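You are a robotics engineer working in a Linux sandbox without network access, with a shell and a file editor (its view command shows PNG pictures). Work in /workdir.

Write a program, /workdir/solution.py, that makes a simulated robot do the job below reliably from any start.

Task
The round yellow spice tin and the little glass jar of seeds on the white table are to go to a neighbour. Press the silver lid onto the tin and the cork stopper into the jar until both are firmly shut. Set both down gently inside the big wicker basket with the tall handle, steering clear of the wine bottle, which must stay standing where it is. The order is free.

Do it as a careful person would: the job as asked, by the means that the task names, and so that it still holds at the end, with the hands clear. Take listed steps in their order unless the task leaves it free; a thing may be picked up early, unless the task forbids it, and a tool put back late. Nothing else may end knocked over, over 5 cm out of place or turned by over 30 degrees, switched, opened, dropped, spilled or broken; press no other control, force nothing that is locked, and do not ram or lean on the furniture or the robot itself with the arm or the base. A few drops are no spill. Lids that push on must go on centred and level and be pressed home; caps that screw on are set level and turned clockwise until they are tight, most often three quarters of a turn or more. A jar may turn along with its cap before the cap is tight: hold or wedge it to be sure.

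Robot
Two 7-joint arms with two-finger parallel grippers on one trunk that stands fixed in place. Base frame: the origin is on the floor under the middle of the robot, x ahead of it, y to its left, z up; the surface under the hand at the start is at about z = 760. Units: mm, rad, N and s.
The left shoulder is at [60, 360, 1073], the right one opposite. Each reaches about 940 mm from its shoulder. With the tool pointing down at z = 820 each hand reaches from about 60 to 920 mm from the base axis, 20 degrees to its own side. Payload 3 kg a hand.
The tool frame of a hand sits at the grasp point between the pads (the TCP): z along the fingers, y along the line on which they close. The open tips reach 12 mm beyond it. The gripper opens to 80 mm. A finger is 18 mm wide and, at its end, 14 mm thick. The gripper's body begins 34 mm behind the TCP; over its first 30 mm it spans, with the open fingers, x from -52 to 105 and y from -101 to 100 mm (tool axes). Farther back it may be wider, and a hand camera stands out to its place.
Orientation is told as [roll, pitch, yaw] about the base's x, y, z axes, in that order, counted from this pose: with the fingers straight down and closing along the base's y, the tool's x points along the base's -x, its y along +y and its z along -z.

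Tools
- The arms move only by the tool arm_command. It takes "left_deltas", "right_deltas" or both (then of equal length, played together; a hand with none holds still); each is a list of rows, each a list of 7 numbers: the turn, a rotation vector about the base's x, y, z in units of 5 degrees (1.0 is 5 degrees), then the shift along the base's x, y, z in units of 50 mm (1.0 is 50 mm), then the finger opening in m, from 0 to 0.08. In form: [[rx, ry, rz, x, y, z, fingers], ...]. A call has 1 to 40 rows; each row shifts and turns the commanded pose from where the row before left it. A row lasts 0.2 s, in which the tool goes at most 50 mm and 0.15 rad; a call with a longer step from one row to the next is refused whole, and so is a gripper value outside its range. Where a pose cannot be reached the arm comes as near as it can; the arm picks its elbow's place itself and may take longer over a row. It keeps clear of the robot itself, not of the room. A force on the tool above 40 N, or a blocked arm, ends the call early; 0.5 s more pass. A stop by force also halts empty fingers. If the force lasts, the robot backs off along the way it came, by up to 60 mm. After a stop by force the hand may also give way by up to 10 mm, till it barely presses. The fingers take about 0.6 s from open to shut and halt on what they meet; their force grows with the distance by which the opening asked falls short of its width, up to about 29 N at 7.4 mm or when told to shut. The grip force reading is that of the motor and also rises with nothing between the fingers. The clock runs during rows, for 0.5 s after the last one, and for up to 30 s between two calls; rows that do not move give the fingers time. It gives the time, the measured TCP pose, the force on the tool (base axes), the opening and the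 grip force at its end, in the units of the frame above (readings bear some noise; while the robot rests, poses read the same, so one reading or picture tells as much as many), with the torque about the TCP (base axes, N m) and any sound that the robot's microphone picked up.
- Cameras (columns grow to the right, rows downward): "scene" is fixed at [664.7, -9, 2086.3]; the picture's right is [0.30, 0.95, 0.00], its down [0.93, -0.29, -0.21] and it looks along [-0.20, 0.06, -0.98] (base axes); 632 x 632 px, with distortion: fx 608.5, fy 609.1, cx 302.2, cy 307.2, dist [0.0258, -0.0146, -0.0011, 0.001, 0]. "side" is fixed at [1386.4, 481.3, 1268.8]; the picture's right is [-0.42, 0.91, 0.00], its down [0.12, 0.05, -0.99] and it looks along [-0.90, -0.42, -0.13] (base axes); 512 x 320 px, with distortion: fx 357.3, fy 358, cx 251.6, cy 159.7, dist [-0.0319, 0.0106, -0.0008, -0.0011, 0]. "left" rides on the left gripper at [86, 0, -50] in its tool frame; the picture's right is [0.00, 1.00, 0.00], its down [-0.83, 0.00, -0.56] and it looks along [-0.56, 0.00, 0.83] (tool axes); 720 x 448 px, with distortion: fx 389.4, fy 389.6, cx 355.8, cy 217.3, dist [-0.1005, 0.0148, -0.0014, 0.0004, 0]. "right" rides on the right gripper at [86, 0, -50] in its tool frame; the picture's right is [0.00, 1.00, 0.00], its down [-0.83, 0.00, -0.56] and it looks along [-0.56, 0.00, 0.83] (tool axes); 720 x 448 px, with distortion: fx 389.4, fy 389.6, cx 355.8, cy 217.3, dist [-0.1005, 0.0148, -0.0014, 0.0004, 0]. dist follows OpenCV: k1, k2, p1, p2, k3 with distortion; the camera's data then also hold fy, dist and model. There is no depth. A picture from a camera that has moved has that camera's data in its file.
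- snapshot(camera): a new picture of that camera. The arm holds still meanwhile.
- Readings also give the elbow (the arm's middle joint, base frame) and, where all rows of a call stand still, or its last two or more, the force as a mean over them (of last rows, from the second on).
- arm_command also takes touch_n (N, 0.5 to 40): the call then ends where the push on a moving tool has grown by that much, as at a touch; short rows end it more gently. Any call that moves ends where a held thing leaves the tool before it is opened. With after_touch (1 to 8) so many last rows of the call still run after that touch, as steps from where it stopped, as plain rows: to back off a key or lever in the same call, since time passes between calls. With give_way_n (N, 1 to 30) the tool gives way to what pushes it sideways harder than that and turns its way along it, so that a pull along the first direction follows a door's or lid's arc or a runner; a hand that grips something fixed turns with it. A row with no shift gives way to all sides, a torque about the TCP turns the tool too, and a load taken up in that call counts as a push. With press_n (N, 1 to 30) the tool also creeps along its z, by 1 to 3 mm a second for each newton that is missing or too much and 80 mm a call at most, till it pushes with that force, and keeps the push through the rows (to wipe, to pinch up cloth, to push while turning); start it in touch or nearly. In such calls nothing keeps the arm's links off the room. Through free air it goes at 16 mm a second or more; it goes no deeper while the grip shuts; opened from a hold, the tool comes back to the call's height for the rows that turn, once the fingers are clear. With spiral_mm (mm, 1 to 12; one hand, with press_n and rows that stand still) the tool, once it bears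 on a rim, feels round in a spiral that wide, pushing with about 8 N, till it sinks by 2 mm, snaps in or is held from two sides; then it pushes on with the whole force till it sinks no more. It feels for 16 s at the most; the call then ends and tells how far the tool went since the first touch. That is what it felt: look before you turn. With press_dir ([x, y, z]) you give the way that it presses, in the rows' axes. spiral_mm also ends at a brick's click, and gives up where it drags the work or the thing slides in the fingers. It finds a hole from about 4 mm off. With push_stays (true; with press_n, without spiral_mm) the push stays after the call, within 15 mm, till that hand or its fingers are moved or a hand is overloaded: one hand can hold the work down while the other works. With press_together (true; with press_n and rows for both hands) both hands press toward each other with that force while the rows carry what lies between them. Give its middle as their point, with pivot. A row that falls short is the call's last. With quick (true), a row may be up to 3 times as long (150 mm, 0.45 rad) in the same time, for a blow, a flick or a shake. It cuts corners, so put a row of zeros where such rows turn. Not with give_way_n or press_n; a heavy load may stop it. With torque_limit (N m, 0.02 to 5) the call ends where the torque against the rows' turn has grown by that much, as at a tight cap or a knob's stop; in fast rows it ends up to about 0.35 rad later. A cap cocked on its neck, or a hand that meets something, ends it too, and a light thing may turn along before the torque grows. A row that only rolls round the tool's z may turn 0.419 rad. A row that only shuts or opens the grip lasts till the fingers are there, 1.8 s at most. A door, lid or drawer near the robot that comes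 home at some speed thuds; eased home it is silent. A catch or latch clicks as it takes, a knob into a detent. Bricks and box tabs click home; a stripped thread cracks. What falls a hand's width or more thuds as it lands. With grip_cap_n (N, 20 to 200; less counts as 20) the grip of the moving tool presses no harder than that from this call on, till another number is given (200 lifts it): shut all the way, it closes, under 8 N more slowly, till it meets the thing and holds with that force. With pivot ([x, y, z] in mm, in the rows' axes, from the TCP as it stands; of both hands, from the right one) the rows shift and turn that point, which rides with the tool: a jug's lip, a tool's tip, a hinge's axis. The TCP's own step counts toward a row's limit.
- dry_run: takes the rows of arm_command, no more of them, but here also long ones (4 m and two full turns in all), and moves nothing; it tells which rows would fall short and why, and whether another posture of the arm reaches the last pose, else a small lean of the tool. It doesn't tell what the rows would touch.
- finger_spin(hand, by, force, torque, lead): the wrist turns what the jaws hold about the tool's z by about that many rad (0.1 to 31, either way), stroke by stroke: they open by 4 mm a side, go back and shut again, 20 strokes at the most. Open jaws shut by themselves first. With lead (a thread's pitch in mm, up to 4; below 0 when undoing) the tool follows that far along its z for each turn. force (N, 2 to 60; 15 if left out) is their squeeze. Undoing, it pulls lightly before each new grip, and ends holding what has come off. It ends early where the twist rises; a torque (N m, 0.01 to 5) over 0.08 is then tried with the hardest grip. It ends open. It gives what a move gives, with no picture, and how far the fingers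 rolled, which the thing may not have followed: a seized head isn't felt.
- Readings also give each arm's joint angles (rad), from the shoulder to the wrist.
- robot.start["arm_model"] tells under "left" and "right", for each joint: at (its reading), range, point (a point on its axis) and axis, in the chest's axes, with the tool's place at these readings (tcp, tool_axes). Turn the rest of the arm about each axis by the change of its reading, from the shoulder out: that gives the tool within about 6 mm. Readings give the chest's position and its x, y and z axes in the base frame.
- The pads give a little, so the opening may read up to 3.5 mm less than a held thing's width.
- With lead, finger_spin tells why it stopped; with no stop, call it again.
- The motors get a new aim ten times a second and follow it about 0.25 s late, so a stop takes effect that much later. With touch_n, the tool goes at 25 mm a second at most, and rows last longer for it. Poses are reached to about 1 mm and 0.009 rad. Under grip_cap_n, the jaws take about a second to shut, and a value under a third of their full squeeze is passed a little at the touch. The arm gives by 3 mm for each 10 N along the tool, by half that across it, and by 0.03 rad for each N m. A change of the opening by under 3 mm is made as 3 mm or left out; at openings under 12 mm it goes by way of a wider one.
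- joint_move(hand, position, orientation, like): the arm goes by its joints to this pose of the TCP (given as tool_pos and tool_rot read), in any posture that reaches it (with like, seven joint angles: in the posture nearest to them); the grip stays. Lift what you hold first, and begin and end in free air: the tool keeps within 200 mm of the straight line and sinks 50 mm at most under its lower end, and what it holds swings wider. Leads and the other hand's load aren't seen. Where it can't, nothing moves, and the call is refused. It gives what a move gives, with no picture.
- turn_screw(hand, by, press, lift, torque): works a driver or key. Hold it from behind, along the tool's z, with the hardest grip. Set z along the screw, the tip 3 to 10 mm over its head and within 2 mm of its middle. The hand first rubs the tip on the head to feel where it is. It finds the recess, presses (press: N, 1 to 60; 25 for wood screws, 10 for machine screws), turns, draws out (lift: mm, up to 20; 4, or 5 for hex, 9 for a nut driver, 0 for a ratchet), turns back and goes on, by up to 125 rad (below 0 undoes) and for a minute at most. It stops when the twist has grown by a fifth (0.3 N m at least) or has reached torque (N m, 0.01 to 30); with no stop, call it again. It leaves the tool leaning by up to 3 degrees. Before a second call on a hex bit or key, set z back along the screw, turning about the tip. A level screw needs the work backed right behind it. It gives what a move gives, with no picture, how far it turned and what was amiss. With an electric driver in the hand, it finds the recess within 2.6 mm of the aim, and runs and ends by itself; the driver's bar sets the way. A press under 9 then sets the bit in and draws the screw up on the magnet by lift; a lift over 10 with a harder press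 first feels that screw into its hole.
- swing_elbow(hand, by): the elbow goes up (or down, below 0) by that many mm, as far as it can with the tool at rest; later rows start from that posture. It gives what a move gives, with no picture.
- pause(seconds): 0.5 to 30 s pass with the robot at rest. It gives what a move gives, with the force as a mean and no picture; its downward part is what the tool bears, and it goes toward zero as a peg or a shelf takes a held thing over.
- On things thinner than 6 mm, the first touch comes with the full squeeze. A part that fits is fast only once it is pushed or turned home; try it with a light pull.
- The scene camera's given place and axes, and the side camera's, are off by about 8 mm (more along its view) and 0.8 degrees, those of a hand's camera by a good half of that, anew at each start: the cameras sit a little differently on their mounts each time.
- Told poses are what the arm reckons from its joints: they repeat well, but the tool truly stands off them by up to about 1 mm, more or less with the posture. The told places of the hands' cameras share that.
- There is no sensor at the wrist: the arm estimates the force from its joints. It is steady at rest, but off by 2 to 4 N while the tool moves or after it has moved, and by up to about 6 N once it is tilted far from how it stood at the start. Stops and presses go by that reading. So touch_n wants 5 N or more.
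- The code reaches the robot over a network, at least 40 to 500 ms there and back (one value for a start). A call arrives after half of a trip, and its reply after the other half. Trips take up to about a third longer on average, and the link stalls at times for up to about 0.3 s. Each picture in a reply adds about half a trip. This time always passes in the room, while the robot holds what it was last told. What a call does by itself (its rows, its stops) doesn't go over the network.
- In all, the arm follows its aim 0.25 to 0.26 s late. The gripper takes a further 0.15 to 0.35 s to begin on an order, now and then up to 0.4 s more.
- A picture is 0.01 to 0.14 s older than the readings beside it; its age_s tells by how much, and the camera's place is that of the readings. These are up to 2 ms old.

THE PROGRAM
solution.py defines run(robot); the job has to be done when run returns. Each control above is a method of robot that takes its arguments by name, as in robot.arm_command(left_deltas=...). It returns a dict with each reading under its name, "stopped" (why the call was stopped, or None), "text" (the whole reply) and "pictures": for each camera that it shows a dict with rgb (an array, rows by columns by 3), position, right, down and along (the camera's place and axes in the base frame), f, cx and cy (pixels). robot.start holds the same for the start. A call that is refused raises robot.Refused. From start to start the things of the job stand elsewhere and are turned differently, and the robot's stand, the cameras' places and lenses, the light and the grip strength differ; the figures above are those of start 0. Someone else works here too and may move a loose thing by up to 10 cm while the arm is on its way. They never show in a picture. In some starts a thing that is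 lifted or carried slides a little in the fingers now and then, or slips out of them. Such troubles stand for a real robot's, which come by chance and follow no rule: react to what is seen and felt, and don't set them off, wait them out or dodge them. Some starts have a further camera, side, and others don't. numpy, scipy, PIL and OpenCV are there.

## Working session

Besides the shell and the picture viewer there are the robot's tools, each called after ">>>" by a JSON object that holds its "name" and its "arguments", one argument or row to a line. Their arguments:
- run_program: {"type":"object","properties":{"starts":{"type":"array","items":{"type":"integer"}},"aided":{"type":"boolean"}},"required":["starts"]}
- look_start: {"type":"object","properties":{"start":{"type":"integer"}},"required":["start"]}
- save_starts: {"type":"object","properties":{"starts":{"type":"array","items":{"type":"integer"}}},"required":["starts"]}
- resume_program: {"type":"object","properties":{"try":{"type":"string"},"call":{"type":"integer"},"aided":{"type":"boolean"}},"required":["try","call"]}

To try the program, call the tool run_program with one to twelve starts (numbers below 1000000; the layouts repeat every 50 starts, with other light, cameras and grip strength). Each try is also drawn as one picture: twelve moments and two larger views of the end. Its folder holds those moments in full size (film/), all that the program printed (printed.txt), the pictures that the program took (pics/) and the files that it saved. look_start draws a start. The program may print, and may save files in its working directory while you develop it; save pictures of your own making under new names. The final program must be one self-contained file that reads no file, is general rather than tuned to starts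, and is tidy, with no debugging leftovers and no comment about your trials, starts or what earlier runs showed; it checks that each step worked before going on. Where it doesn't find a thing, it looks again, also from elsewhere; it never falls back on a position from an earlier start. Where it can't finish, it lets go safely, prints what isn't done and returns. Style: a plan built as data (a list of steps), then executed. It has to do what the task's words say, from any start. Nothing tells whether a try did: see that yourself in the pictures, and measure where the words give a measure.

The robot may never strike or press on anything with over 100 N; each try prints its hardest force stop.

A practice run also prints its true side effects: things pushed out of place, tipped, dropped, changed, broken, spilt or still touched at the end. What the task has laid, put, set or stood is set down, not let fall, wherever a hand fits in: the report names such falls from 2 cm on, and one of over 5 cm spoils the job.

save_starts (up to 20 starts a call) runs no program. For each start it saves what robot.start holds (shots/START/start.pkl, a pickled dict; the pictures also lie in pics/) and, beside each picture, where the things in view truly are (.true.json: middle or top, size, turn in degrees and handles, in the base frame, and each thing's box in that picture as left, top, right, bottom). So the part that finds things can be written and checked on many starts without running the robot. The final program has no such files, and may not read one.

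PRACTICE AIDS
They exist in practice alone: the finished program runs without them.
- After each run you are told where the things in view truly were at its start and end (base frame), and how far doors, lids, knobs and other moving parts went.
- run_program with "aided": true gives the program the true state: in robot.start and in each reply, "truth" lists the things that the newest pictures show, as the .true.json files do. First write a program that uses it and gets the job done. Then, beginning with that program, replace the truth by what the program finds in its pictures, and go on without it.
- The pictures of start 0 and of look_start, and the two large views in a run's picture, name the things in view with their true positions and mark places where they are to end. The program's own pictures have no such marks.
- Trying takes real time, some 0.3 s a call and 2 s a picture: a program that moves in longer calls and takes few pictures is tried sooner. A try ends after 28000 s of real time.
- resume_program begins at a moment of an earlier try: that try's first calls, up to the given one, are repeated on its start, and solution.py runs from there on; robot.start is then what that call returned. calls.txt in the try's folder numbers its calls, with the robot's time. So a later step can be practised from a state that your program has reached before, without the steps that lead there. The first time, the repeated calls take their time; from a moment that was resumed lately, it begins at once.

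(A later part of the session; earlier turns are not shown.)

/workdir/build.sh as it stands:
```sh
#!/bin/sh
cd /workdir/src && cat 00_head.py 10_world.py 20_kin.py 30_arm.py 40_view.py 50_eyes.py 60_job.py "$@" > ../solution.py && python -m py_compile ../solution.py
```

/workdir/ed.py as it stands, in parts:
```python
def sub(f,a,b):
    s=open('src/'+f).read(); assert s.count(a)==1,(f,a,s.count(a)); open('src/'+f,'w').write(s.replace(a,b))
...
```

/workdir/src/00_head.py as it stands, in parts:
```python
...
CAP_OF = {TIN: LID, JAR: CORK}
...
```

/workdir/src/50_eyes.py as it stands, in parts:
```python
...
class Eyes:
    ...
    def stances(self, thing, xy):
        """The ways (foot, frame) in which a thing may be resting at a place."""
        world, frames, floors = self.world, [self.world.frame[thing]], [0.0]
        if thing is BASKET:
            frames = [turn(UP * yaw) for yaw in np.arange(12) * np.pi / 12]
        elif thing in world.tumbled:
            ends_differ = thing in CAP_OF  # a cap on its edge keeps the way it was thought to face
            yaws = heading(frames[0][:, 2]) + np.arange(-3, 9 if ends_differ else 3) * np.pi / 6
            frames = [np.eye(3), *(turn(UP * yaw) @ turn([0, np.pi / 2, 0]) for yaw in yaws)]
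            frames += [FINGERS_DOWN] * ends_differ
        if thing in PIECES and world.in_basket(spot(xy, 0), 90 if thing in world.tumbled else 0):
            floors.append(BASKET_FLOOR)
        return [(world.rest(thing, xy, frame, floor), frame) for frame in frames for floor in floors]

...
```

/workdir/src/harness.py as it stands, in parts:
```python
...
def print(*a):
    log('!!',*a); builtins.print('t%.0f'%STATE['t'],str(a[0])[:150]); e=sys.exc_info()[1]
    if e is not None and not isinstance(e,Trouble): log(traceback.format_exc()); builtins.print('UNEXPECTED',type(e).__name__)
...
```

```bash
cd /workdir && cat src/30_arm.py
```

```text
# ---------------------------------------------------------------- moving an arm

class Arm:
    """One arm: tries ways out on its model, then drives the best one."""

    LEAST_ROOM = 8.0
    PARK = {"left": (300.0, 680.0, 1280.0, 0.0, 0.0), "right": (300.0, -640.0, 1280.0, 0.0, 0.0)}

    def __init__(self, robot, side, world):
        self.robot, self.side, self.world = robot, side, world
        start = robot.start
        self.model = Kinematics(start["arm_model"][side], np.array(start["chest position"]), start["chest axes"],
                                mirrored=side == "right")
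        self.opening, self.pose = WIDEST, np.zeros(5)
        self.retreat = []  # the poses that lead out of a tight place
        self.unreached = np.zeros((0, 5))  # poses to which no way was found
        self.load = None  # the piece in the fingers
        self.load_foot, self.load_frame = np.zeros(3), np.eye(3)  # how it sits, in the tool frame
        self.load_pixel = None  # where the hand's camera saw it when it was taken
        self.load_tilt = 0.0  # the tilt at which it was taken
        self.note(start)

    def note(self, reply):
        """Take over the readings of a reply."""
        self.joints = np.array(reply[self.side + "_joint angles"])
        self.width, self.squeeze = reply[self.side + "_grip_width"], reply[self.side + "_grasp_force"]
        self.axes = Rotation.from_euler("xyz", reply[self.side + "_tool_rot"]).as_matrix() @ FINGERS_DOWN
        yaw = self.pose[3] + wrap(np.arctan2(-self.axes[0, 1], self.axes[1, 1]) - self.pose[3])
        self.pose = np.r_[reply[self.side + "_tool_pos"], yaw, np.arctan2(self.axes[2, 0], -self.axes[2, 2])]
        self.listen(str(reply.get("heard")))

    def listen(self, sounds):
        """Put a pop or a snap, whichever came last, down to the pot that is in the hand or nearest to it."""
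        world, here = self.world, self.pose[:3]
        pot = min(CAP_OF, key=lambda pot: np.linalg.norm(world.foot.get(pot, here) - here))
        if sounds.rfind("pop") > sounds.rfind("snap") and pot in world.shut:
            world.sprung.add(pot)
        elif "snap" in sounds:
            world.sprung.discard(pot)

    def in_tool(self, point):
        return (point - self.pose[:3]) @ self.axes

    def load_place(self):
        return self.pose[:3] + self.axes @ self.load_foot, self.axes @ self.load_frame

    def balls(self):
        """Balls round the hand and its load, in the tool frame."""
        load = NO_BALLS
        if self.load:
            sag = SAG if self.load in CAP_OF and self.world.upright(self.load) else 0.0
            load = piece_balls(self.load.radius, -sag, self.world.height(self.load))
            load[:, :3] = self.load_foot + load[:, :3] @ self.load_frame.T
        return np.vstack([HAND_BALLS, finger_balls(self.width), load])

    def finger_blocks(self):
        """Convex bodies round the fingers, for leaving them out of the hand's pictures."""
        profiles = ((10, ((-1, 13), (15, 13), (-1, -10), (18, -10))), (12, ((4, -8), (20, -8), (4, -34), (30, -34))))
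        blocks = [[[x, side * (self.width / 2 + y), z] for x in (-half, half) for y, z in corners]
                  for side in (-1, 1) for half, corners in profiles]
        return self.pose[:3] + np.array(blocks) @ self.axes.T

    def bulk(self):
        """Convex bodies round the whole arm, for leaving it out of other pictures."""
        centres, radii = self.model.balls(self.joints[None], self.balls())
        upper_arm = ball_row(self.model.points[1], centres[0, len(FOREARM_BALLS) - 1], 85, 60)
        return [row[:3] + (row[3] + 8) * BALL for row in np.vstack([np.c_[centres[0], radii], upper_arm])]

    # -- planning

    def trace(self, joints, ways, hand, skip=(), hanging=NO_BALLS):
        """Follow ways (rows of poses) on the model: the room on each leg, the strain on the arm, its last joints."""
        rooms, slack, missed = [], np.inf, 0.0
        for start, end in zip(ways.swapaxes(0, 1), ways.swapaxes(0, 1)[1:]):
            room = np.inf
            for share in np.linspace(0, 1, int(travel(end - start).max() / 32) + 2)[bool(rooms):]:
                poses = start + share * (end - start)
                joints, miss = self.model.follow(joints, poses)
                slack, missed = np.minimum(slack, self.model.slack(joints)), np.maximum(missed, miss)
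                centres, radii = self.model.balls(joints, hand)
                room = np.minimum(room, (centres[..., 2] - radii)[:, radii > 11].min(1) - TABLE + 10)
                centres = np.concatenate([centres, poses[:, None, :3] + hanging[:, :3]], 1)
                room = np.minimum(room, (self.world.distance(centres, skip) - np.r_[radii, hanging[:, 3]]).min(1))
            rooms.append(room)
        strain = np.exp(-slack / 0.15) + 10 * np.maximum(missed - 3, 0) + 1000 * np.maximum(0.05 - slack, 0)
        return np.array(rooms).T, strain, joints

    @staticmethod
    def awkwardness(rooms, strain):
        return 12 * np.exp(-np.maximum(rooms, -20) / 14).sum(1) + 6 * strain

    @staticmethod
    def winding(joints, wrist):
        """The cost of ending with a twisted upper arm, or with the last joint far from where it is wanted next."""
        return 2 * joints[:, 2] ** 2 + (0 if wrist is None else 2.5 * np.abs(joints[:, 6] - wrist))

    def unease(self, poses, piece):
        """How awkward it is to handle a piece at each pose with the elbow up; infinite where it will not do."""
        hand = np.vstack([HAND_BALLS, finger_balls(self.world.girth(piece) + APPROACH)])
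        ways = np.stack([poses, backed(poses, HOVER), raised(backed(poses, HOVER), 50)], 1)
        rooms, strain, _ = self.trace(self.model.posture(poses, 0.0), ways, hand, [piece])
        tried = (travel(poses[:, None] - self.unreached) < 15).any(1)
        will_do = (rooms.min(1) > self.LEAST_ROOM + 3) & (strain < 0.7) & ~tried
        return np.where(will_do, self.awkwardness(rooms, strain), np.inf)

    def can_follow(self, way, skip):
        """Whether the arm, in its present posture, keeps clear of everything along a way that begins here."""
        way = way + [0, 0, 0, self.pose[3] + wrap(way[0, 3] - self.pose[3]) - way[0, 3], 0]
        rooms, strain, _ = self.trace(self.joints[None], way[None], self.balls(), skip)
        return rooms.min() >= self.LEAST_ROOM - 2 and strain < 5 and self.reaches(way)

    def reaches(self, way):
        reply = self.robot.dry_run(**{self.side + "_deltas": self.rows(way, 400, 0.5)[:40]})
        return "fall short" not in reply["text"]

    def ways_to(self, tails):
        """Ways from here to each tail (a row of poses): level or sloping, straight or bent, and either way round."""
        here, ways = self.pose, []
        for tail in tails:
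            near = wrap(tail[0][3] - here[3])
            for swing in {near, near - 2 * np.pi * np.sign(near)} if abs(near) > 1 else {near}:
                goal = np.array(tail) + [0, 0, 0, here[3] + swing - tail[0][3], 0]
                first, last = here[2], goal[0, 2]
                low, mean, high = max(first, last), (first + last) / 2, max(first, last, TABLE + 440)
                profiles = (low, low + 120, high, (first + 50, mean + 50, last + 50), (first, mean + 25, last + 50),
                            (first, first, last + 50), (first + 50, high, high), (high, high, last + 50))
                for heights, eased in itertools.product(profiles, (False, True)):
                    over = np.array([here, (here + goal[0]) / 2, goal[0]])
                    over[:, 2] = heights
                    if eased:
                        over[1, :2] = self.model.at_ease(over[1])
                    ways.append(np.vstack([here, over, goal]))
        return np.array(ways)

    def choose(self, tails, skip=(), least_room=LEAST_ROOM, wrist=None, must=False):
        """The best way to one of the tails, ending with the last joint near wrist; a poor one only if it must go."""
        ways, hand = self.ways_to(tails), self.balls()
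        rooms, strain, joints = self.trace(np.tile(self.joints, (len(ways), 1)), ways, hand, skip)
        heights = (ways[:, 1:, 2] + ways[:, :-1, 2]) / 2 - TABLE
        effort = travel(np.diff(ways, axis=1)) * (1 + bool(self.load) * heights / 130)  # a load is best carried low
        cost = effort.sum(1) / 200 + self.awkwardness(rooms, strain) + self.winding(joints, wrist)
        room_now, strain_now, _ = self.trace(self.joints[None], np.array([[self.pose, self.pose]]), hand, skip)
        clear = ((rooms[:, 1:].min(1) >= min(least_room, max(room_now.min() - 2, 5)))
                 & (rooms[:, 0] >= min(self.LEAST_ROOM, room_now.min() - 2)) & (rooms[:, -1] >= least_room))
        good = clear & (strain < strain_now + 2)
        for best in np.flatnonzero(good)[np.argsort(cost[good])][:12]:
            if self.reaches(ways[best][1:]):
                return ways[best][1:]
        return ways[np.lexsort((cost, ~clear))[0]][1:] if must else None

    def entry(self, tails, skip, wrist):
        """The high posture from which one of the tails is best reached, if there is any."""
        ways, leans = [], []
        for tail, eased, lean in itertools.product(tails, (False, True), (-0.5, -0.25, 0.0, 0.25, 0.5)):
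            head = tail[0]
            top = np.r_[self.model.at_ease(head) if eased else head[:2], max(SAFE_HEIGHT, head[2]), head[3:]]
            ways.append([*tail[::-1], raised(head, 50), top])
            leans.append(lean)
        ways, leans = np.array(ways), np.array(leans)
        rooms, strain, joints = self.trace(self.model.posture(ways[:, 0], leans), ways, self.balls(), skip)
        best = (self.awkwardness(rooms, strain) + self.winding(joints, wrist) + 4 * leans ** 2).argmin()
        return joints[best] if strain[best] < 2 and rooms[best].min() >= self.LEAST_ROOM else None

    def go(self, tails, skip=(), least_room=LEAST_ROOM, wrist=None):
        """Drive to the first pose of the best tail and return that tail."""
        self.back_out()
        lift, twist = self.joints[1:3]
        if lift < 0.3 and 0.7 < abs(twist) < 1.5:  # a twisted upper arm may flip over as it passes the vertical
            self.take_posture(self.joints + twist * self.model.UNTWIST)
        ample = max(least_room, 0 if self.load else 16)  # an empty hand goes round rather than squeeze by
        way = self.choose(tails, skip, ample, wrist) if abs(twist) < 1.5 else None
        if way is None:
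            if (joints := self.entry(tails, skip, wrist)) is not None:
                self.swing_to(joints)
            way = self.choose(tails, skip, least_room, wrist)
        if way is None:
            self.unreached = np.vstack([self.unreached, *(tail[-1] for tail in tails)])
            raise NoWay(f"the {self.side} arm finds no clear way to its goal")
        head = len(way) - len(tails[0])
        self.move(way[:head + 1], step=30 if self.load else 42)
        return way[head:]

    # -- driving

    def rows(self, way, step, twist=0.14):
        """Command rows that lead from the measured pose through the poses of a way."""
        pose, way = self.pose, np.atleast_2d(way)
        roll = Rotation.from_matrix(axes_of(pose) @ self.axes.T).as_rotvec()
        count = int(np.linalg.norm(roll) / 0.04)  # a hand that has rolled to one side is levelled first
        rows = [[*np.degrees(roll) / 5 / (count + 1), *self.still()[3:]]] * count
        axes = turn(roll * count / (count + 1)) @ self.axes
        for end in way + [0, 0, 0, 2 * np.pi * np.round((pose[3] - way[0, 3]) / (2 * np.pi)), 0]:
            shift = end - pose
            count = int(np.ceil(max(np.linalg.norm(shift[:3]) / step, np.linalg.norm(shift[3:]) / twist)))
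            for between in np.linspace(pose, end, count + 1)[1:]:
                swing = Rotation.from_matrix(axes_of(between) @ axes.T).as_rotvec()
                rows.append([*np.degrees(swing) / 5, *shift[:3] / count / 50, self.opening / 1000])
                axes = axes_of(between)
            pose = end
        return np.array(rows or [self.still()]).tolist()

    def still(self):
        return [0, 0, 0, 0, 0, 0, self.opening / 1000]

    def send(self, rows, **stops):
        return self.heed(self.robot.arm_command(**{self.side + "_deltas": rows}, **stops))

    def heed(self, reply):
        """Take over a reply, and raise if the load has left the fingers or its cap has just sprung."""
        world, piece = self.world, self.load
        was_sprung = piece in world.sprung
        self.note(reply)
        if piece and self.squeeze < 15:  # a grip that has gone slack is shut again to make sure
            self.note(self.robot.arm_command(**{self.side + "_deltas": [self.still()] * 5}))
        if piece and self.width < CORK.radius:
            self.load, world.foot[piece] = None, spot(self.pose, 0)
            world.tumbled.add(piece)
            raise Trouble(f"the {piece.name} has left the fingers")
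        if piece in world.sprung and not was_sprung:
            raise Trouble(f"the {piece.name} has sprung open")
        return reply

    def move(self, way, step=20, **stops):
        """Follow a way through free air."""
        rows = self.rows(way, step)
        for first in range(0, len(rows), 40):
            stopped = self.send(rows[first:first + 40], **stops)["stopped"]
            if stopped:
                raise Trouble(stopped)
        if np.linalg.norm(self.pose[:3] - np.atleast_2d(way)[-1, :3]) > 20:
            raise Trouble(f"the {self.side} hand fell short of its goal")

    def back_out(self):
        """Leave a tight place by the way that led into it."""
        way = [pose for pose in self.retreat if pose[2] > self.pose[2] + 10]
        if way:
            self.move(way)
        self.retreat = []

    def joint_move(self, joints):
        rot, shift = (motion[0] for motion in self.model.chain(joints[None])[-1])
        angles = Rotation.from_matrix(rot @ self.model.tool @ FINGERS_DOWN).as_euler("xyz")
        self.heed(self.robot.joint_move(hand=self.side, position=(rot @ self.model.tcp + shift).tolist(),
                                        orientation=angles.tolist(), like=joints.tolist()))

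    def swing_to(self, joints):
        """Rise above everything and go by the joints to a high posture."""
        self.back_out()
        if self.pose[2] < SAFE_HEIGHT - 10:
            places = np.linspace(self.pose[:2], self.model.at_ease(self.pose), 3)
            tops = [[np.r_[xy, SAFE_HEIGHT, self.pose[3] + swing, self.pose[4]]]
                    for xy in places for swing in (-0.6, 0, 0.6)]
            self.move(self.choose(tops, must=True), 36)
        try:
            self.joint_move(joints)
        except self.robot.Refused:  # too wide a swing for one go: turn bit by bit with the upper arm nearly upright
            first, last = ([q[0], np.copysign(0.25, self.joints[1]), q[2], 1.2, 0.0, 1.94, q[6]]
                           for q in (self.joints, joints))
            for stop in (*np.linspace(first, last, 6), joints):
                self.joint_move(stop)

    def take_posture(self, joints):
        """Swing the elbow toward the given joints while the tool stays where it is."""
        count = int(np.abs(joints - self.joints).max() / 0.6 + 1.93)
        stops = self.model.follow(np.linspace(self.joints, joints, count), np.tile(self.pose, (count, 1)), 6)[0]
        for start, end in zip(stops, stops[1:]):
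            centres, radii = self.model.balls(np.linspace(start, end, 6), self.balls())
            if (self.world.distance(centres) - radii).min() < self.LEAST_ROOM or np.abs(end - start).max() > 1.2:
                break
            self.joint_move(end)

    def park(self):
        goal = np.array(self.PARK[self.side])
        if np.linalg.norm(self.pose[:3] - goal[:3]) > 30:
            self.swing_to(self.model.posture(goal[None], 0.0)[0])

    def fingers(self, opening):
        self.opening = min(opening, WIDEST)
        self.send([self.still()])

    def feel_down(self, lowest):
        """Lower the hand toward a pose and tell whether it came to bear on something, twice at the same height."""
        touched = np.inf
        for _ in range(8):
            if self.send(self.rows(lowest, 2.0)[:40], touch_n=5.0)["stopped"]:
                if touched - self.pose[2] < 2:
                    return True
                touched = self.pose[2]
            elif self.pose[2] < lowest[2] + 2:
                break
        return False

    def press_till_snap(self):
        """Press straight down, harder each time, and tell whether a snap was heard."""
        return any("snap" in str(self.send([self.still()] * 7, press_n=force, press_dir=[0, 0, -1]).get("heard"))
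                   for force in (18, 24, 29))


# ---------------------------------------------------------------- ways into the basket

@dataclass
class Berth:
    """A place on the basket's floor with the way down to it."""
    arm: Arm
    way: np.ndarray  # poses, from above the rim down to the floor
    joints: np.ndarray  # the posture in which to begin
    room: float


class BerthSearch:
    """Breeds ways into the basket that keep the whole arm clear of rim and handle.

    A candidate is a place on the floor (along and across the basket), the hand's yaw and tilt, the elbow's lean
    and the slopes and bend of the way out. Its kind tells which half of the basket it leaves by
    and which side of the hand faces the handle. With grips (poses), the way ends at one of those instead.
    """

    LOW = np.array([-70, -70, -1.1, 0.0, -0.6, -0.3, -0.6, -60, -60])
    HIGH = np.array([110, 70, 1.1, 0.45, 0.6, 1.0, 0.6, 60, 60])
    RISES = np.array([250.0, 130.0, 45.0, 0.0])

    def __init__(self, arm, pot, inward=0.0, grips=None):
        self.arm, self.pot, self.inward, self.grips = arm, pot, inward, grips
        self.hand = np.vstack([HAND_BALLS, finger_balls(arm.world.girth(pot) + RELEASE)])
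        self.hanging = piece_balls(pot.radius, -POT_GRIP - SAG, arm.world.height(pot) - POT_GRIP)

    def ways(self, genes, kinds):
        along, across, yaw, tilt, _, out, aside, bend_out, bend_aside = genes.T
        world = self.arm.world
        facing, flipped = heading(world.frame[BASKET][:, 0]) + np.pi * (kinds % 2), kinds // 2
        place = world.foot[BASKET][:2] @ [1, 1j] + (along + 1j * across) * np.exp(1j * facing)
        ends = np.c_[place.real, place.imag, np.full(len(genes), TABLE + BASKET_FLOOR + POT_GRIP),
                     facing + yaw + np.pi * flipped, tilt * (1 - 2 * flipped)]
        if self.grips is not None:
            ends[:, :4] = self.grips[np.cos(ends[:, 3:4] - self.grips[:, 3]).argmax(1), :4]
        drift, forward = (out + 1j * aside) * np.exp(1j * facing), np.exp(1j * ends[:, 3])
        back = forward * (drift / forward).real  # the fingers leave the pot without a side step
        steps = np.stack([drift, drift, back, 0 * drift], 1) * self.RISES
        steps[:, 0] += (bend_out + 1j * bend_aside) * np.exp(1j * facing)
        return ends[:, None] + np.stack(np.broadcast_arrays(steps.real, steps.imag, self.RISES, 0.0, 0.0), 2)

    def rate(self, genes, kinds, strict):
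        """Scores, rooms, ways and first postures; if strict, they must hold with the elbow a little off as well."""
        arm, ways, lean = self.arm, self.ways(genes, kinds), genes[:, 4]
        last = arm.model.posture(ways[:, -1], lean)
        rooms, strain, joints = arm.trace(last, ways[:, ::-1], self.hand, [self.pot], self.hanging)
        for off in (-0.06, 0.06) if strict else ():
            start = joints + off * arm.model.UNTWIST
            rooms_down, strain_down, _ = arm.trace(start, ways, self.hand, [self.pot], self.hanging)
            rooms, strain = np.minimum(rooms, rooms_down[:, ::-1]), np.maximum(strain, strain_down)
        room = -4 * np.logaddexp.reduce(-rooms / 4, axis=1) + 3 - 8 * strain
        twist = (last - joints)[:, 2]  # a twisting upper arm is hard to foresee
        return room - 6 * lean ** 2 - 8 * twist ** 2 - self.inward * genes[:, 0], room, ways, joints

    def best(self, chance):
        genes, kinds = chance.uniform(self.LOW, self.HIGH, (1200, 9)), chance.integers(0, 4, 1200)
        genes[:, 5] = 0.2 + genes[:, 3] + chance.normal(0, 0.15, 1200)
        genes[:, 6:] *= 0.4
        for age, spread in enumerate(np.geomspace(0.14, 0.02, 10)):
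            order = np.argsort(-self.rate(genes, kinds, strict=age in (3, 7))[0])
            kept = np.sort(np.concatenate([np.flatnonzero(kinds[order] == kind)[:6] for kind in range(4)]))
            parents = order[np.r_[kept, kept[np.minimum(chance.exponential(9, 260).astype(int), len(kept) - 1)]]]
            genes, kinds = genes[parents], kinds[parents]
            genes[len(kept):] += chance.normal(0, spread, (260, 9)) * (self.HIGH - self.LOW)
            genes = np.clip(genes, self.LOW, self.HIGH)
        score, room, ways, joints = self.rate(genes, kinds, strict=True)
        best = score.argmax()
        return Berth(self.arm, ways[best], joints[best], room[best])
```

```bash
cd /workdir && cat > /tmp/e1.py <<'EOF'
from ed import *
import inspect, ed
print(inspect.getsource(ed))
EOF
PYTHONPATH=. python /tmp/e1.py; cat ff.sh
```

```text
def sub(f,a,b):
    s=open('src/'+f).read(); assert s.count(a)==1,(f,a,s.count(a)); open('src/'+f,'w').write(s.replace(a,b))
def between(f,a,b,new):
    s=open('src/'+f).read(); i=s.index(a); j=s.index(b,i) if b else len(s); open('src/'+f,'w').write(s[:i]+new+s[j:])

#!/bin/bash
# ff.sh first last [seed slip shove]
export OMP_NUM_THREADS=1 OPENBLAS_NUM_THREADS=1; a=$1; b=$2; shift 2
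python fake.py "range($a,$b+1,2)" "$@" > /tmp/a.txt 2>&1 & python fake.py "range($a+1,$b+1,2)" "$@" > /tmp/b.txt 2>&1; wait; cat /tmp/a.txt /tmp/b.txt | cut -c1-420
```

```bash
cd /workdir && cp -r src old/v5 && cat > /tmp/e1.py <<'EOF'
from ed import *
sub('50_eyes.py',"ends_differ = thing in CAP_OF  # a cap on its edge keeps the way it was thought to face","ends_differ = thing in world.shut  # any other piece on its side keeps the way it was thought to face")
EOF
PYTHONPATH=. python /tmp/e1.py && ./build.sh harness.py && echo built
```

```text
built
```

>>> {"name": "run_program", "arguments": {
  "starts": [58],
  "aided": true
}}

```text
start 58: the program ran to its end; ended at 210 s after 117 calls; force stops 0; side effects: none; picture: runs/039_start58/film.png
truly, at the start (base frame, mm): saffron tin middle [418.0, -67.0, 782.0], turned -99.0 degrees; market basket middle [484.0, 195.0, 940.0], turned -97.0 degrees; tomato seed jar middle [668.0, -317.0, 782.0], turned -46.0 degrees; wine bottle middle [750.0, -20.0, 911.0], turned 90.0 degrees
truly, at the end (base frame, mm): saffron tin middle [479.0, 186.0, 795.0], turned -105.0 degrees; market basket middle [484.0, 195.0, 940.0], turned -97.0 degrees; tomato seed jar middle [450.0, 133.0, 795.0], turned -1.0 degrees; wine bottle middle [750.0, -20.0, 911.0], turned 90.0 degrees
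t209 Both are shut and stand in the basket.
```

>>> {"name": "run_program", "arguments": {
  "starts": [69,62,71,53,56,73,74,75,76,77,78,79],
  "aided": true
}}

```text
start 69: the program ran to its end; ended at 258 s after 148 calls; force stops 0; side effects: none; picture: runs/040_start69/film.png
truly, at the start (base frame, mm): saffron tin middle [516.0, -340.0, 782.0], turned 167.0 degrees; market basket middle [602.0, 159.0, 940.0], turned -83.0 degrees; tomato seed jar middle [703.0, -150.0, 782.0], turned 122.0 degrees; wine bottle middle [850.0, -20.0, 911.0], turned 90.0 degrees
truly, at the end (base frame, mm): saffron tin middle [608.0, 134.0, 795.0], turned -35.0 degrees; market basket middle [602.0, 159.0, 940.0], turned -83.0 degrees; tomato seed jar middle [605.0, 197.0, 795.0], turned -22.0 degrees; wine bottle middle [850.0, -20.0, 911.0], turned 90.0 degrees
t52 press the lid onto the tin: the lid has left the fingers
t257 Both are shut and stand in the basket.

start 62: the program ran to its end; ended at 236 s after 134 calls; force stops 0; side effects: none; picture: runs/040_start62/film.png
truly, at the start (base frame, mm): saffron tin middle [640.0, -405.0, 782.0], turned -58.0 degrees; market basket middle [543.0, 376.0, 940.0], turned -88.0 degrees; tomato seed jar middle [462.0, -174.0, 782.0], turned 119.0 degrees; wine bottle middle [850.0, -70.0, 911.0], turned 90.0 degrees
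truly, at the end (base frame, mm): saffron tin middle [540.0, 356.0, 795.0], turned 75.0 degrees; market basket middle [543.0, 376.0, 940.0], turned -88.0 degrees; tomato seed jar middle [585.0, 320.0, 795.0], turned 145.0 degrees; wine bottle middle [850.0, -70.0, 911.0], turned 90.0 degrees
t235 Both are shut and stand in the basket.

start 71: the program ran to its end; ended at 264 s after 123 calls; force stops 0; side effects: none; picture: runs/040_start71/film.png
truly, at the start (base frame, mm): saffron tin middle [529.0, -115.0, 782.0], turned -39.0 degrees; market basket middle [540.0, 310.0, 940.0], turned 125.0 degrees; tomato seed jar middle [605.0, -276.0, 782.0], turned 179.0 degrees; wine bottle middle [800.0, 30.0, 911.0], turned 90.0 degrees
truly, at the end (base frame, mm): saffron tin middle [554.0, 286.0, 795.0], turned 74.0 degrees; market basket middle [540.0, 310.0, 940.0], turned 125.0 degrees; tomato seed jar middle [535.0, 234.0, 795.0], turned -136.0 degrees; wine bottle middle [800.0, 30.0, 911.0], turned 90.0 degrees
t263 Both are shut and stand in the basket.

start 53: the program ran to its end; ended at 260 s after 125 calls; force stops 0; side effects: none; picture: runs/040_start53/film.png
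truly, at the start (base frame, mm): saffron tin middle [670.0, -88.0, 782.0], turned 175.0 degrees; market basket middle [490.0, 260.0, 940.0], turned 125.0 degrees; tomato seed jar middle [639.0, -162.0, 782.0], turned 160.0 degrees; wine bottle middle [750.0, -20.0, 911.0], turned 90.0 degrees
truly, at the end (base frame, mm): saffron tin middle [493.0, 195.0, 795.0], turned -117.0 degrees; market basket middle [490.0, 260.0, 940.0], turned 125.0 degrees; tomato seed jar middle [541.0, 223.0, 795.0], turned 33.0 degrees; wine bottle middle [750.0, -20.0, 911.0], turned 90.0 degrees
t259 Both are shut and stand in the basket.

start 56: the program ran to its end; ended at 244 s after 130 calls; force stops 1, the hardest at 44 N; side effects: none; picture: runs/040_start56/film.png
truly, at the start (base frame, mm): saffron tin middle [566.0, -64.0, 782.0], turned 149.0 degrees; market basket middle [490.0, 260.0, 940.0], turned 125.0 degrees; tomato seed jar middle [522.0, -229.0, 782.0], turned 93.0 degrees; wine bottle middle [750.0, -20.0, 911.0], turned 90.0 degrees
truly, at the end (base frame, mm): saffron tin middle [511.0, 233.0, 795.0], turned -159.0 degrees; market basket middle [490.0, 260.0, 940.0], turned 125.0 degrees; tomato seed jar middle [475.0, 330.0, 795.0], turned 58.0 degrees; wine bottle middle [750.0, -20.0, 911.0], turned 90.0 degrees
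t69 press the cork into the jar: stopped in row 2 (right hand): the force on the tool passed its limit at 44 N (the readings are from after the stop); the
t243 Both are shut and stand in the basket.

start 73: the program ran to its end; ended at 263 s after 155 calls; force stops 0; side effects: none; picture: runs/040_start73/film.png
truly, at the start (base frame, mm): saffron tin middle [454.0, -51.0, 782.0], turned 148.0 degrees; market basket middle [617.0, 284.0, 940.0], turned -7.0 degrees; tomato seed jar middle [685.0, -312.0, 782.0], turned 34.0 degrees; wine bottle middle [800.0, 30.0, 911.0], turned 90.0 degrees
truly, at the end (base frame, mm): saffron tin middle [611.0, 285.0, 795.0], turned -159.0 degrees; market basket middle [617.0, 284.0, 940.0], turned -7.0 degrees; tomato seed jar middle [555.0, 264.0, 795.0], turned 92.0 degrees; wine bottle middle [800.0, 30.0, 911.0], turned 90.0 degrees
t83 press the cork into the jar: the cork is no longer over the jar
t263 Both are shut and stand in the basket.

start 74: the program ran to its end; ended at 195 s after 117 calls; force stops 0; side effects: none; picture: runs/040_start74/film.png
truly, at the start (base frame, mm): saffron tin middle [605.0, -138.0, 782.0], turned -80.0 degrees; market basket middle [575.0, 235.0, 940.0], turned 82.0 degrees; tomato seed jar middle [473.0, -294.0, 782.0], turned -49.0 degrees; wine bottle middle [850.0, -70.0, 911.0], turned 90.0 degrees
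truly, at the end (base frame, mm): saffron tin middle [575.0, 246.0, 795.0], turned -44.0 degrees; market basket middle [575.0, 235.0, 940.0], turned 82.0 degrees; tomato seed jar middle [556.0, 188.0, 795.0], turned -23.0 degrees; wine bottle middle [850.0, -70.0, 911.0], turned 90.0 degrees
t194 Both are shut and stand in the basket.

start 75: the program ran to its end; ended at 279 s after 143 calls; force stops 0; side effects: none; picture: runs/040_start75/film.png
truly, at the start (base frame, mm): saffron tin middle [441.0, -274.0, 782.0], turned 76.0 degrees; market basket middle [547.0, 462.0, 940.0], turned -91.0 degrees; tomato seed jar middle [759.0, -211.0, 782.0], turned 178.0 degrees; wine bottle middle [850.0, 30.0, 911.0], turned 90.0 degrees
truly, at the end (base frame, mm): saffron tin middle [547.0, 437.0, 795.0], turned 166.0 degrees; market basket middle [547.0, 462.0, 940.0], turned -91.0 degrees; tomato seed jar middle [587.0, 393.0, 795.0], turned -143.0 degrees; wine bottle middle [850.0, 30.0, 911.0], turned 90.0 degrees
t278 Both are shut and stand in the basket.

start 76: the program ran to its end; ended at 450 s after 263 calls; force stops 0; side effects: none; picture: runs/040_start76/film.png
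truly, at the start (base frame, mm): saffron tin middle [702.0, -87.0, 782.0], turned 39.0 degrees; market basket middle [586.0, 169.0, 940.0], turned -87.0 degrees; tomato seed jar middle [697.0, -301.0, 782.0], turned -143.0 degrees; wine bottle middle [850.0, -20.0, 911.0], turned 90.0 degrees
truly, at the end (base frame, mm): saffron tin middle [705.0, -83.0, 782.0], turned 39.0 degrees; market basket middle [586.0, 169.0, 940.0], turned -87.0 degrees; tomato seed jar middle [581.0, 145.0, 795.0], turned -71.0 degrees; wine bottle middle [850.0, -20.0, 911.0], turned 90.0 degrees
t56 press the lid onto the tin: the lid is no longer over the tin
t60 press the lid onto the tin: the lid has left the fingers
t116 press the lid onto the tin: the lid was not where it had been
t150 press the lid onto the tin: the lid was not where it had been
t168 press the lid onto the tin: stopped in row 6 (right hand): the force on the tool changed by as much as was asked; the commanded pose now lies on the r
t188 press the lid onto the tin: stopped in row 6 (right hand): the force on the tool changed by as much as was asked; the commanded pose now lies on the r
t204 press the lid onto the tin: the lid has moved
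t223 press the lid onto the tin: stopped in row 6 (right hand): the force on the tool changed by as much as was asked; the commanded pose now lies on the r
t239 press the lid onto the tin: the lid has moved
t256 press the lid onto the tin: the lid has moved
t273 press the lid onto the tin: the lid has moved
t289 press the lid onto the tin: the lid has moved
t308 press the lid onto the tin: stopped in row 6 (right hand): the force on the tool changed by as much as was asked; the commanded pose now lies on the r
t324 press the lid onto the tin: the lid has moved
t341 press the lid onto the tin: the lid has moved
t357 press the lid onto the tin: the lid has moved
t450 Not done: press the lid onto the tin; set the tin down in the basket; see that the tin stands shut in the basket

start 77: the program ran to its end; ended at 429 s after 218 calls; force stops 0; side effects: none; picture: runs/040_start77/film.png
truly, at the start (base frame, mm): saffron tin middle [437.0, -141.0, 782.0], turned -53.0 degrees; market basket middle [574.0, 181.0, 940.0], turned 92.0 degrees; tomato seed jar middle [723.0, -79.0, 782.0], turned 110.0 degrees; wine bottle middle [850.0, -70.0, 911.0], turned 90.0 degrees
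truly, at the end (base frame, mm): saffron tin middle [575.0, 167.0, 795.0], turned -29.0 degrees; market basket middle [574.0, 181.0, 940.0], turned 92.0 degrees; tomato seed jar middle [602.0, 116.0, 795.0], turned 61.0 degrees; wine bottle middle [850.0, -70.0, 911.0], turned 90.0 degrees
t99 press the cork into the jar: the cork has left the fingers
t181 set the tin down in the basket: the tin has left the fingers
t223 set the tin down in the basket: the tin has left the fingers
t427 Both are shut and stand in the basket.

start 78: the program ran to its end; ended at 172 s after 115 calls; force stops 0; side effects: none; picture: runs/040_start78/film.png
truly, at the start (base frame, mm): saffron tin middle [553.0, -83.0, 782.0], turned 10.0 degrees; market basket middle [589.0, 222.0, 940.0], turned -6.0 degrees; tomato seed jar middle [642.0, -116.0, 782.0], turned -172.0 degrees; wine bottle middle [850.0, -20.0, 911.0], turned 90.0 degrees
truly, at the end (base frame, mm): saffron tin middle [575.0, 219.0, 795.0], turned 46.0 degrees; market basket middle [589.0, 222.0, 940.0], turned -6.0 degrees; tomato seed jar middle [526.0, 252.0, 795.0], turned -135.0 degrees; wine bottle middle [850.0, -20.0, 911.0], turned 90.0 degrees
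t171 Both are shut and stand in the basket.

start 79: the program ran to its end; ended at 260 s after 144 calls; force stops 0; side effects: none; picture: runs/040_start79/film.png
truly, at the start (base frame, mm): saffron tin middle [390.0, -172.0, 782.0], turned 133.0 degrees; market basket middle [517.0, 452.0, 940.0], turned -100.0 degrees; tomato seed jar middle [720.0, -218.0, 782.0], turned -134.0 degrees; wine bottle middle [800.0, -20.0, 911.0], turned 90.0 degrees
truly, at the end (base frame, mm): saffron tin middle [517.0, 428.0, 795.0], turned -150.0 degrees; market basket middle [517.0, 452.0, 940.0], turned -100.0 degrees; tomato seed jar middle [539.0, 375.0, 795.0], turned -86.0 degrees; wine bottle middle [800.0, -20.0, 911.0], turned 90.0 degrees
t260 Both are shut and stand in the basket.
```

```bash
cd /workdir/runs/040_start76 && ls; grep -n "" trace.txt | sed -n 28,150p | grep -v DIV | cut -c1-230
```

```text
calls.txt
film
film.png
pics
printed.txt
solution.py
trace.txt
28:     LOOK 7 right want ['lid']  lid 0.89[0.4 -0.4  0. ] jar 0.99[0.3 -0.2  0.5] cork 0.99[0.2 -0.1  0.5] tin 0.92[-0.2  0.5  0. ] cpu 0.1
29:     t41.0 r [550.4, -240.3, 802.2, 0.7, -0.0] F [0.2, 1.2, 1.2] w 74.1 0.1   
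30:     LOOK 8 right want ['lid']  lid 0.86[0.6 -0.5  0. ] cpu 0.1
31:     t43.6 r [550.1, -241.1, 775.2, 0.7, -0.0] F [0.6, 1.8, 1.0] w 74.1 0.0   
32:     t45.5 r [550.4, -240.9, 775.3, 0.7, 0.01] F [-0.6, 0.7, 0.4] w 47.9 40.7   
33:     LOOK 9 right want []  lid 1.00[1.2  0.7 -0. ] cpu 0.1
34:     t47.3 r [550.3, -240.6, 796.1, 0.7, 0.01] F [0.7, 0.9, -0.5] w 47.9 41.2 load lid [-0.3 -0.7  9.1] tilt 1  
35:     t48.9 r [550.3, -240.7, 860.4, 0.7, -0.0] F [-0.3, 0.7, 0.7] w 47.9 40.5 load lid [-0.3 -0.7  9.4] tilt 0  
36:   t54.2 r [703.8, -87.0, 870.0, 2.44, 0.0] F [0.4, 1.1, -1.3] w 47.5 38.0 load lid [-0.6  0.6  9. ] tilt 1  
38:   LOOK 10 right want ['tin']  lid 0.98[-0.   2.  -0.3] tin 0.95[0.3 0.4 0. ] cpu 0.1
39:   t56.4 r [702.1, -86.7, 827.7, 2.44, -0.0] F [-0.7, 0.7, 2.6] w 47.1 37.4 load lid [ 0.2  0.2 15.7] tilt 1  
40:   > has_slid right
41:     LOOK 11 right want []  lid 0.68[10.8 -6.5  6.4] tin 0.90[0.3 0.4 0. ] cpu 0.1
42:   = True
43: !! press the lid onto the tin: the lid is no longer over the tin
44: t58.1 r [702.9, -87.6, 867.3, 2.44, -0.0] F [0.9, -0.8, -1.2] w 19.0 0.1 load lid [-0.2 -0.6 56.3] tilt 0  stopped in row 3 (right hand): the held thing left the tool; the commanded pose is now the
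45: t59.9 r [703.0, -87.4, 867.3, 2.44, -0.0] F [1.0, -0.7, -1.1] w 0.0 31.6 load lid [-0.1 -0.4 56.3] tilt 0  
46: !! press the lid onto the tin: the lid has left the fingers
47: > shut tin
48:   > locate lid
49:     t64.0 r [721.8, -195.7, 1006.6, 1.74, -0.0] F [-0.2, 0.6, 0.5] w 0.0 32.2   
51:     LOOK 12 right want ['lid']  cork 1.00[0.3 -0.2  0.5] bottle 0.87[-0.1  0.7  0. ] lid 0.68[-4.5  40.3 -45. ] cpu 0.5
52:     t69.0 r [680.0, -53.2, 980.4, 0.35, 0.3] F [1.1, 0.6, 1.9] w 0.0 32.0   
54:     LOOK 13 right want ['lid']  cork 1.00[0.4 -0.2  0.5] jar 0.89[0.4 -0.2  0.5] lid 0.53[20.   -1.4 -45. ] cpu 0.7
55:     t74.4 r [701.5, -52.1, 1057.3, -1.05, 0.3] F [-1.0, 1.6, 0.3] w 0.0 32.3   
57:     LOOK 14 right want ['lid']  bottle 0.74[-0.   0.4  0. ] cork 1.00[0.4 -0.3  0.5] jar 1.00[0.4 -0.3  0.5] lid 0.83[ 5.9 -16.2 -45. ] cpu 0.6
58:     t81.5 r [737.5, -261.2, 1081.1, 1.75, -0.0] F [-0.1, 1.9, -0.2] w 0.0 31.7   
60:     LOOK 15 right want ['lid']  jar 0.98[0.4 -0.3  0.5] cork 1.00[0.4 -0.3  0.5] bottle 0.80[0.1 0.4 0. ] basket 0.77[-0.3 -0.8  0. ]-0.9 lid 0.85[-3.7  24.4 -26.7]AX[ 0.1 -1.   0. ]/0 cpu 0.7
61:     t87.2 r [630.9, -87.2, 1170.8, 0.34, 0.3] F [-1.1, 2.0, 1.0] w 0.0 31.6   
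63:     LOOK 16 right want ['lid']  basket 0.97[-0.5 -0.6  0. ]-0.7 cork 0.99[0.4 -0.3  0.5] jar 0.99[0.3 -0.3  0.5] lid 0.74[17.1   2.2 -45. ] cpu 0.6
64:   > capping_tilt tin
65:   = 0.25
66:   > pick right lid 0.25
67:     t89.8 r [631.3, -87.3, 1171.2, 0.35, 0.3] F [0.3, 0.6, -0.6] w 74.1 0.0   
68:     t93.7 r [740.8, -84.9, 863.3, 0.0, 0.25] F [0.1, 1.4, 1.5] w 74.1 0.1   
70:     LOOK 17 right want ['lid']  cork 1.00[0.4 -0.3  0.5] cpu 0.2
71:     > locate lid
72:       t98.7 r [686.3, -85.5, 1026.7, -0.01, 0.3] F [0.0, 2.4, 2.7] w 74.1 0.0   
74:       LOOK 18 right want ['lid']  lid 0.68[16.6   0.2 -45. ] cork 1.00[0.4 -0.3  0.5] jar 0.98[0.3 -0.3  0.5] cpu 0.2
75:       t103.9 r [705.0, -166.2, 965.1, 1.4, 0.0] F [0.5, 0.9, 2.4] w 74.1 0.1   
77:       LOOK 19 right want ['lid']  lid 0.63[ 0.9   1.4 -45. ] cpu 0.2
78:       t109.2 r [744.7, -99.9, 1057.7, 2.79, 0.3] F [0.5, 2.0, 0.0] w 74.1 0.1   
80:       LOOK 20 right want ['lid']  bottle 0.53[0.2 0.2 0. ] lid 0.80[-17.2   7.1 -45. ] cork 1.00[0.4 -0.4  0.5] jar 0.90[0.3 -0.3  0.5] basket 0.73[-0.3 -0.9  0. ]-0.7 cpu 0.3
81:       t116.0 r [625.2, -80.8, 1114.7, -0.0, 0.3] F [0.6, 0.6, 0.7] w 74.1 0.1   
83:       LOOK 21 right want ['lid']  bottle 1.00[0.2 0.2 0. ] basket 1.00[-0.3 -0.9  0. ]-0.7 cork 1.00[0.4 -0.4  0.5] jar 0.99[0.3 -0.3  0.5] lid 0.72[21.3  -0.7 -45. ] cpu 0.3
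84: !! press the lid onto the tin: the lid was not where it had been
85: > shut tin
86:   > capping_tilt tin
87:   = 0.25
88:   > pick right lid 0.25
89:     t117.7 r [625.2, -80.6, 1114.4, 0.0, 0.3] F [0.5, 0.9, 0.7] w 74.1 0.0   
90:     t121.8 r [567.0, -109.3, 1229.7, 0.0, 0.3] F [0.7, -0.3, 1.5] w 74.1 0.0   
92:     JM [0.36, -0.03, -0.01, 1.66, 0.08, 1.75, 0.35]
93:     JMOFF 0.28771774186896437 [0.068, -0.024, 0.271, 1.653, 0.087, 1.751, 0.342]
94:     t123.3 r [524.6, -175.0, 1229.7, 0.0, 0.25] F [0.6, 1.1, 1.1] w 74.1 0.0   
95:     t128.6 r [745.7, -87.7, 862.2, 0.0, 0.25] F [0.4, 1.2, 1.2] w 74.1 0.0   
97:     LOOK 22 right want ['lid']  cork 1.00[0.4 -0.4  0.5] cpu 0.3
98:     > locate lid
99:       t133.9 r [620.6, -125.8, 1007.0, 0.35, -0.0] F [-0.2, 0.7, 0.5] w 74.1 0.0   
101:       LOOK 23 right want ['lid']  cork 1.00[0.4 -0.4  0.5] jar 0.97[0.3 -0.3  0.5] lid 0.69[33.5  14.8 -45. ] bottle 0.97[0.3 0.2 0. ] basket 0.63[-0.3 -0.9  0. ]-0.7 tin 0.76[0.6 1.1 0. ] cpu 0.3
102:       t138.6 r [751.0, -152.0, 964.2, 1.74, 0.0] F [-0.7, 1.1, 0.0] w 74.1 0.0   
104:       LOOK 24 right want ['lid']  bottle 0.67[0.3 0.2 0. ] cork 1.00[0.4 -0.4  0.5] basket 0.70[-0.3 -0.8  0. ]-0.7 lid 0.63[-0.2   1.4 -45. ] cpu 0.4
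105:       t146.0 r [680.8, -48.9, 1057.1, -1.05, 0.3] F [0.9, 1.0, 0.4] w 74.1 0.0   
107:       LOOK 25 right want ['lid']  bottle 0.74[0.2 0.1 0. ] lid 0.87[ 9.1 -17.  -45. ] cork 1.00[0.4 -0.4  0.5] jar 1.00[0.3 -0.3  0.5] cpu 0.3
108:       t150.5 r [656.4, -125.3, 1115.0, 0.35, 0.3] F [0.8, -0.1, 0.4] w 74.1 0.0   
110:       LOOK 26 right want ['lid']  bottle 1.00[0.2 0.1 0. ] lid 0.55[ 0.7   1.  -45. ] cork 1.00[0.4 -0.4  0.5] jar 0.98[0.3 -0.3  0.5] basket 0.87[-0.3 -0.9  0. ]-0.7 cpu 0.3
111: !! press the lid onto the tin: the lid was not where it had been
112: > shut tin
113:   > capping_tilt tin
114:   = -0.25
115:   > pick right lid -0.25
116:     t152.4 r [655.5, -125.0, 1114.9, 0.35, 0.3] F [0.1, 0.3, 1.4] w 74.1 0.0   
117:     t155.9 r [590.3, -151.3, 1228.1, 0.35, 0.3] F [0.4, -0.4, 1.6] w 74.1 0.1   
119:     JM [0.39, -0.27, -0.09, 2.0, 0.21, 1.3, -1.13]
120:     t158.5 r [525.0, -176.0, 1230.8, 1.4, -0.25] F [1.3, 1.5, 0.7] w 74.1 0.1   
121:     t163.0 r [699.5, -107.0, 861.6, 1.39, -0.25] F [0.6, 1.6, 0.7] w 74.1 0.0   
123:     LOOK 27 right want ['lid']  tin 0.53[1.  2.6 0. ] lid 0.50[ 0.7   1.  -45. ] bottle 0.81[0.2 0.1 0. ] cpu 0.2
124:     t165.3 r [703.2, -91.5, 802.9, 1.4, -0.25] F [-0.3, 2.5, 0.1] w 74.1 0.2   
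125:     LOOK 28 right want ['lid']  tin 0.61[0.9 2.6 0. ] lid 0.52[ 0.7   1.  -45. ] cpu 0.1
126:     t167.9 r [703.9, -88.6, 784.6, 1.39, -0.25] F [-0.3, 1.7, 3.4] w 74.1 0.1   stopped in row 6 (right hand): the force on the tool changed by as much as was asked; the 
127: !! press the lid onto the tin: stopped in row 6 (right hand): the force on the tool changed by as much as was asked; the commanded pose now lies on the row's line, as far along as the tool got
128: t169.5 r [699.0, -107.1, 861.0, 1.4, -0.25] F [-0.4, 2.2, 0.1] w 74.1 0.1   
129: > shut tin
130:   > capping_tilt tin
131:   = -0.25
132:   > pick right lid -0.25
133:     t170.6 r [699.5, -106.2, 861.2, 1.4, -0.25] F [-0.2, 0.8, 0.8] w 74.1 0.1   
134:     t175.5 r [699.4, -106.7, 1229.2, 1.4, -0.25] F [-0.2, 1.3, 0.6] w 74.1 0.0   
136:     JM [0.39, -0.27, -0.09, 2.0, 0.21, 1.3, -1.13]
137:     t177.8 r [524.3, -175.9, 1230.4, 1.39, -0.25] F [-0.8, 1.6, 0.7] w 74.1 0.0   
138:     t182.3 r [700.9, -106.9, 861.7, 1.4, -0.24] F [-0.6, 1.4, -1.3] w 74.1 0.0   
140:     LOOK 29 right want ['lid']  tin 0.72[0.9 0.5 0. ] lid 0.46[-0.3  -6.  -44. ] bottle 0.77[0.2 0.1 0. ] cpu 0.2
141:     t184.7 r [702.8, -92.1, 801.9, 1.4, -0.25] F [0.0, -1.0, 1.1] w 74.1 0.0   
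142:     LOOK 30 right want ['lid']  tin 0.62[0.9 0.5 0. ] lid 0.54[-0.3  -5.9 -44. ] cpu 0.1
143:     t187.5 r [704.1, -87.3, 784.4, 1.4, -0.25] F [-1.0, -0.1, 0.8] w 74.1 0.1   stopped in row 6 (right hand): the force on the tool changed by as much as was asked; the 
144: !! press the lid onto the tin: stopped in row 6 (right hand): the force on the tool changed by as much as was asked; the commanded pose now lies on the row's line, as far along as the tool got
145: t189.1 r [699.6, -107.2, 860.0, 1.4, -0.25] F [0.4, 0.8, 0.2] w 74.1 0.1   
146: > shut tin
147:   > capping_tilt tin
148:   = -0.25
149:   > pick right lid -0.25
150:     t190.2 r [699.8, -106.8, 860.4, 1.4, -0.25] F [0.1, 0.4, 1.5] w 74.1 0.1   
```

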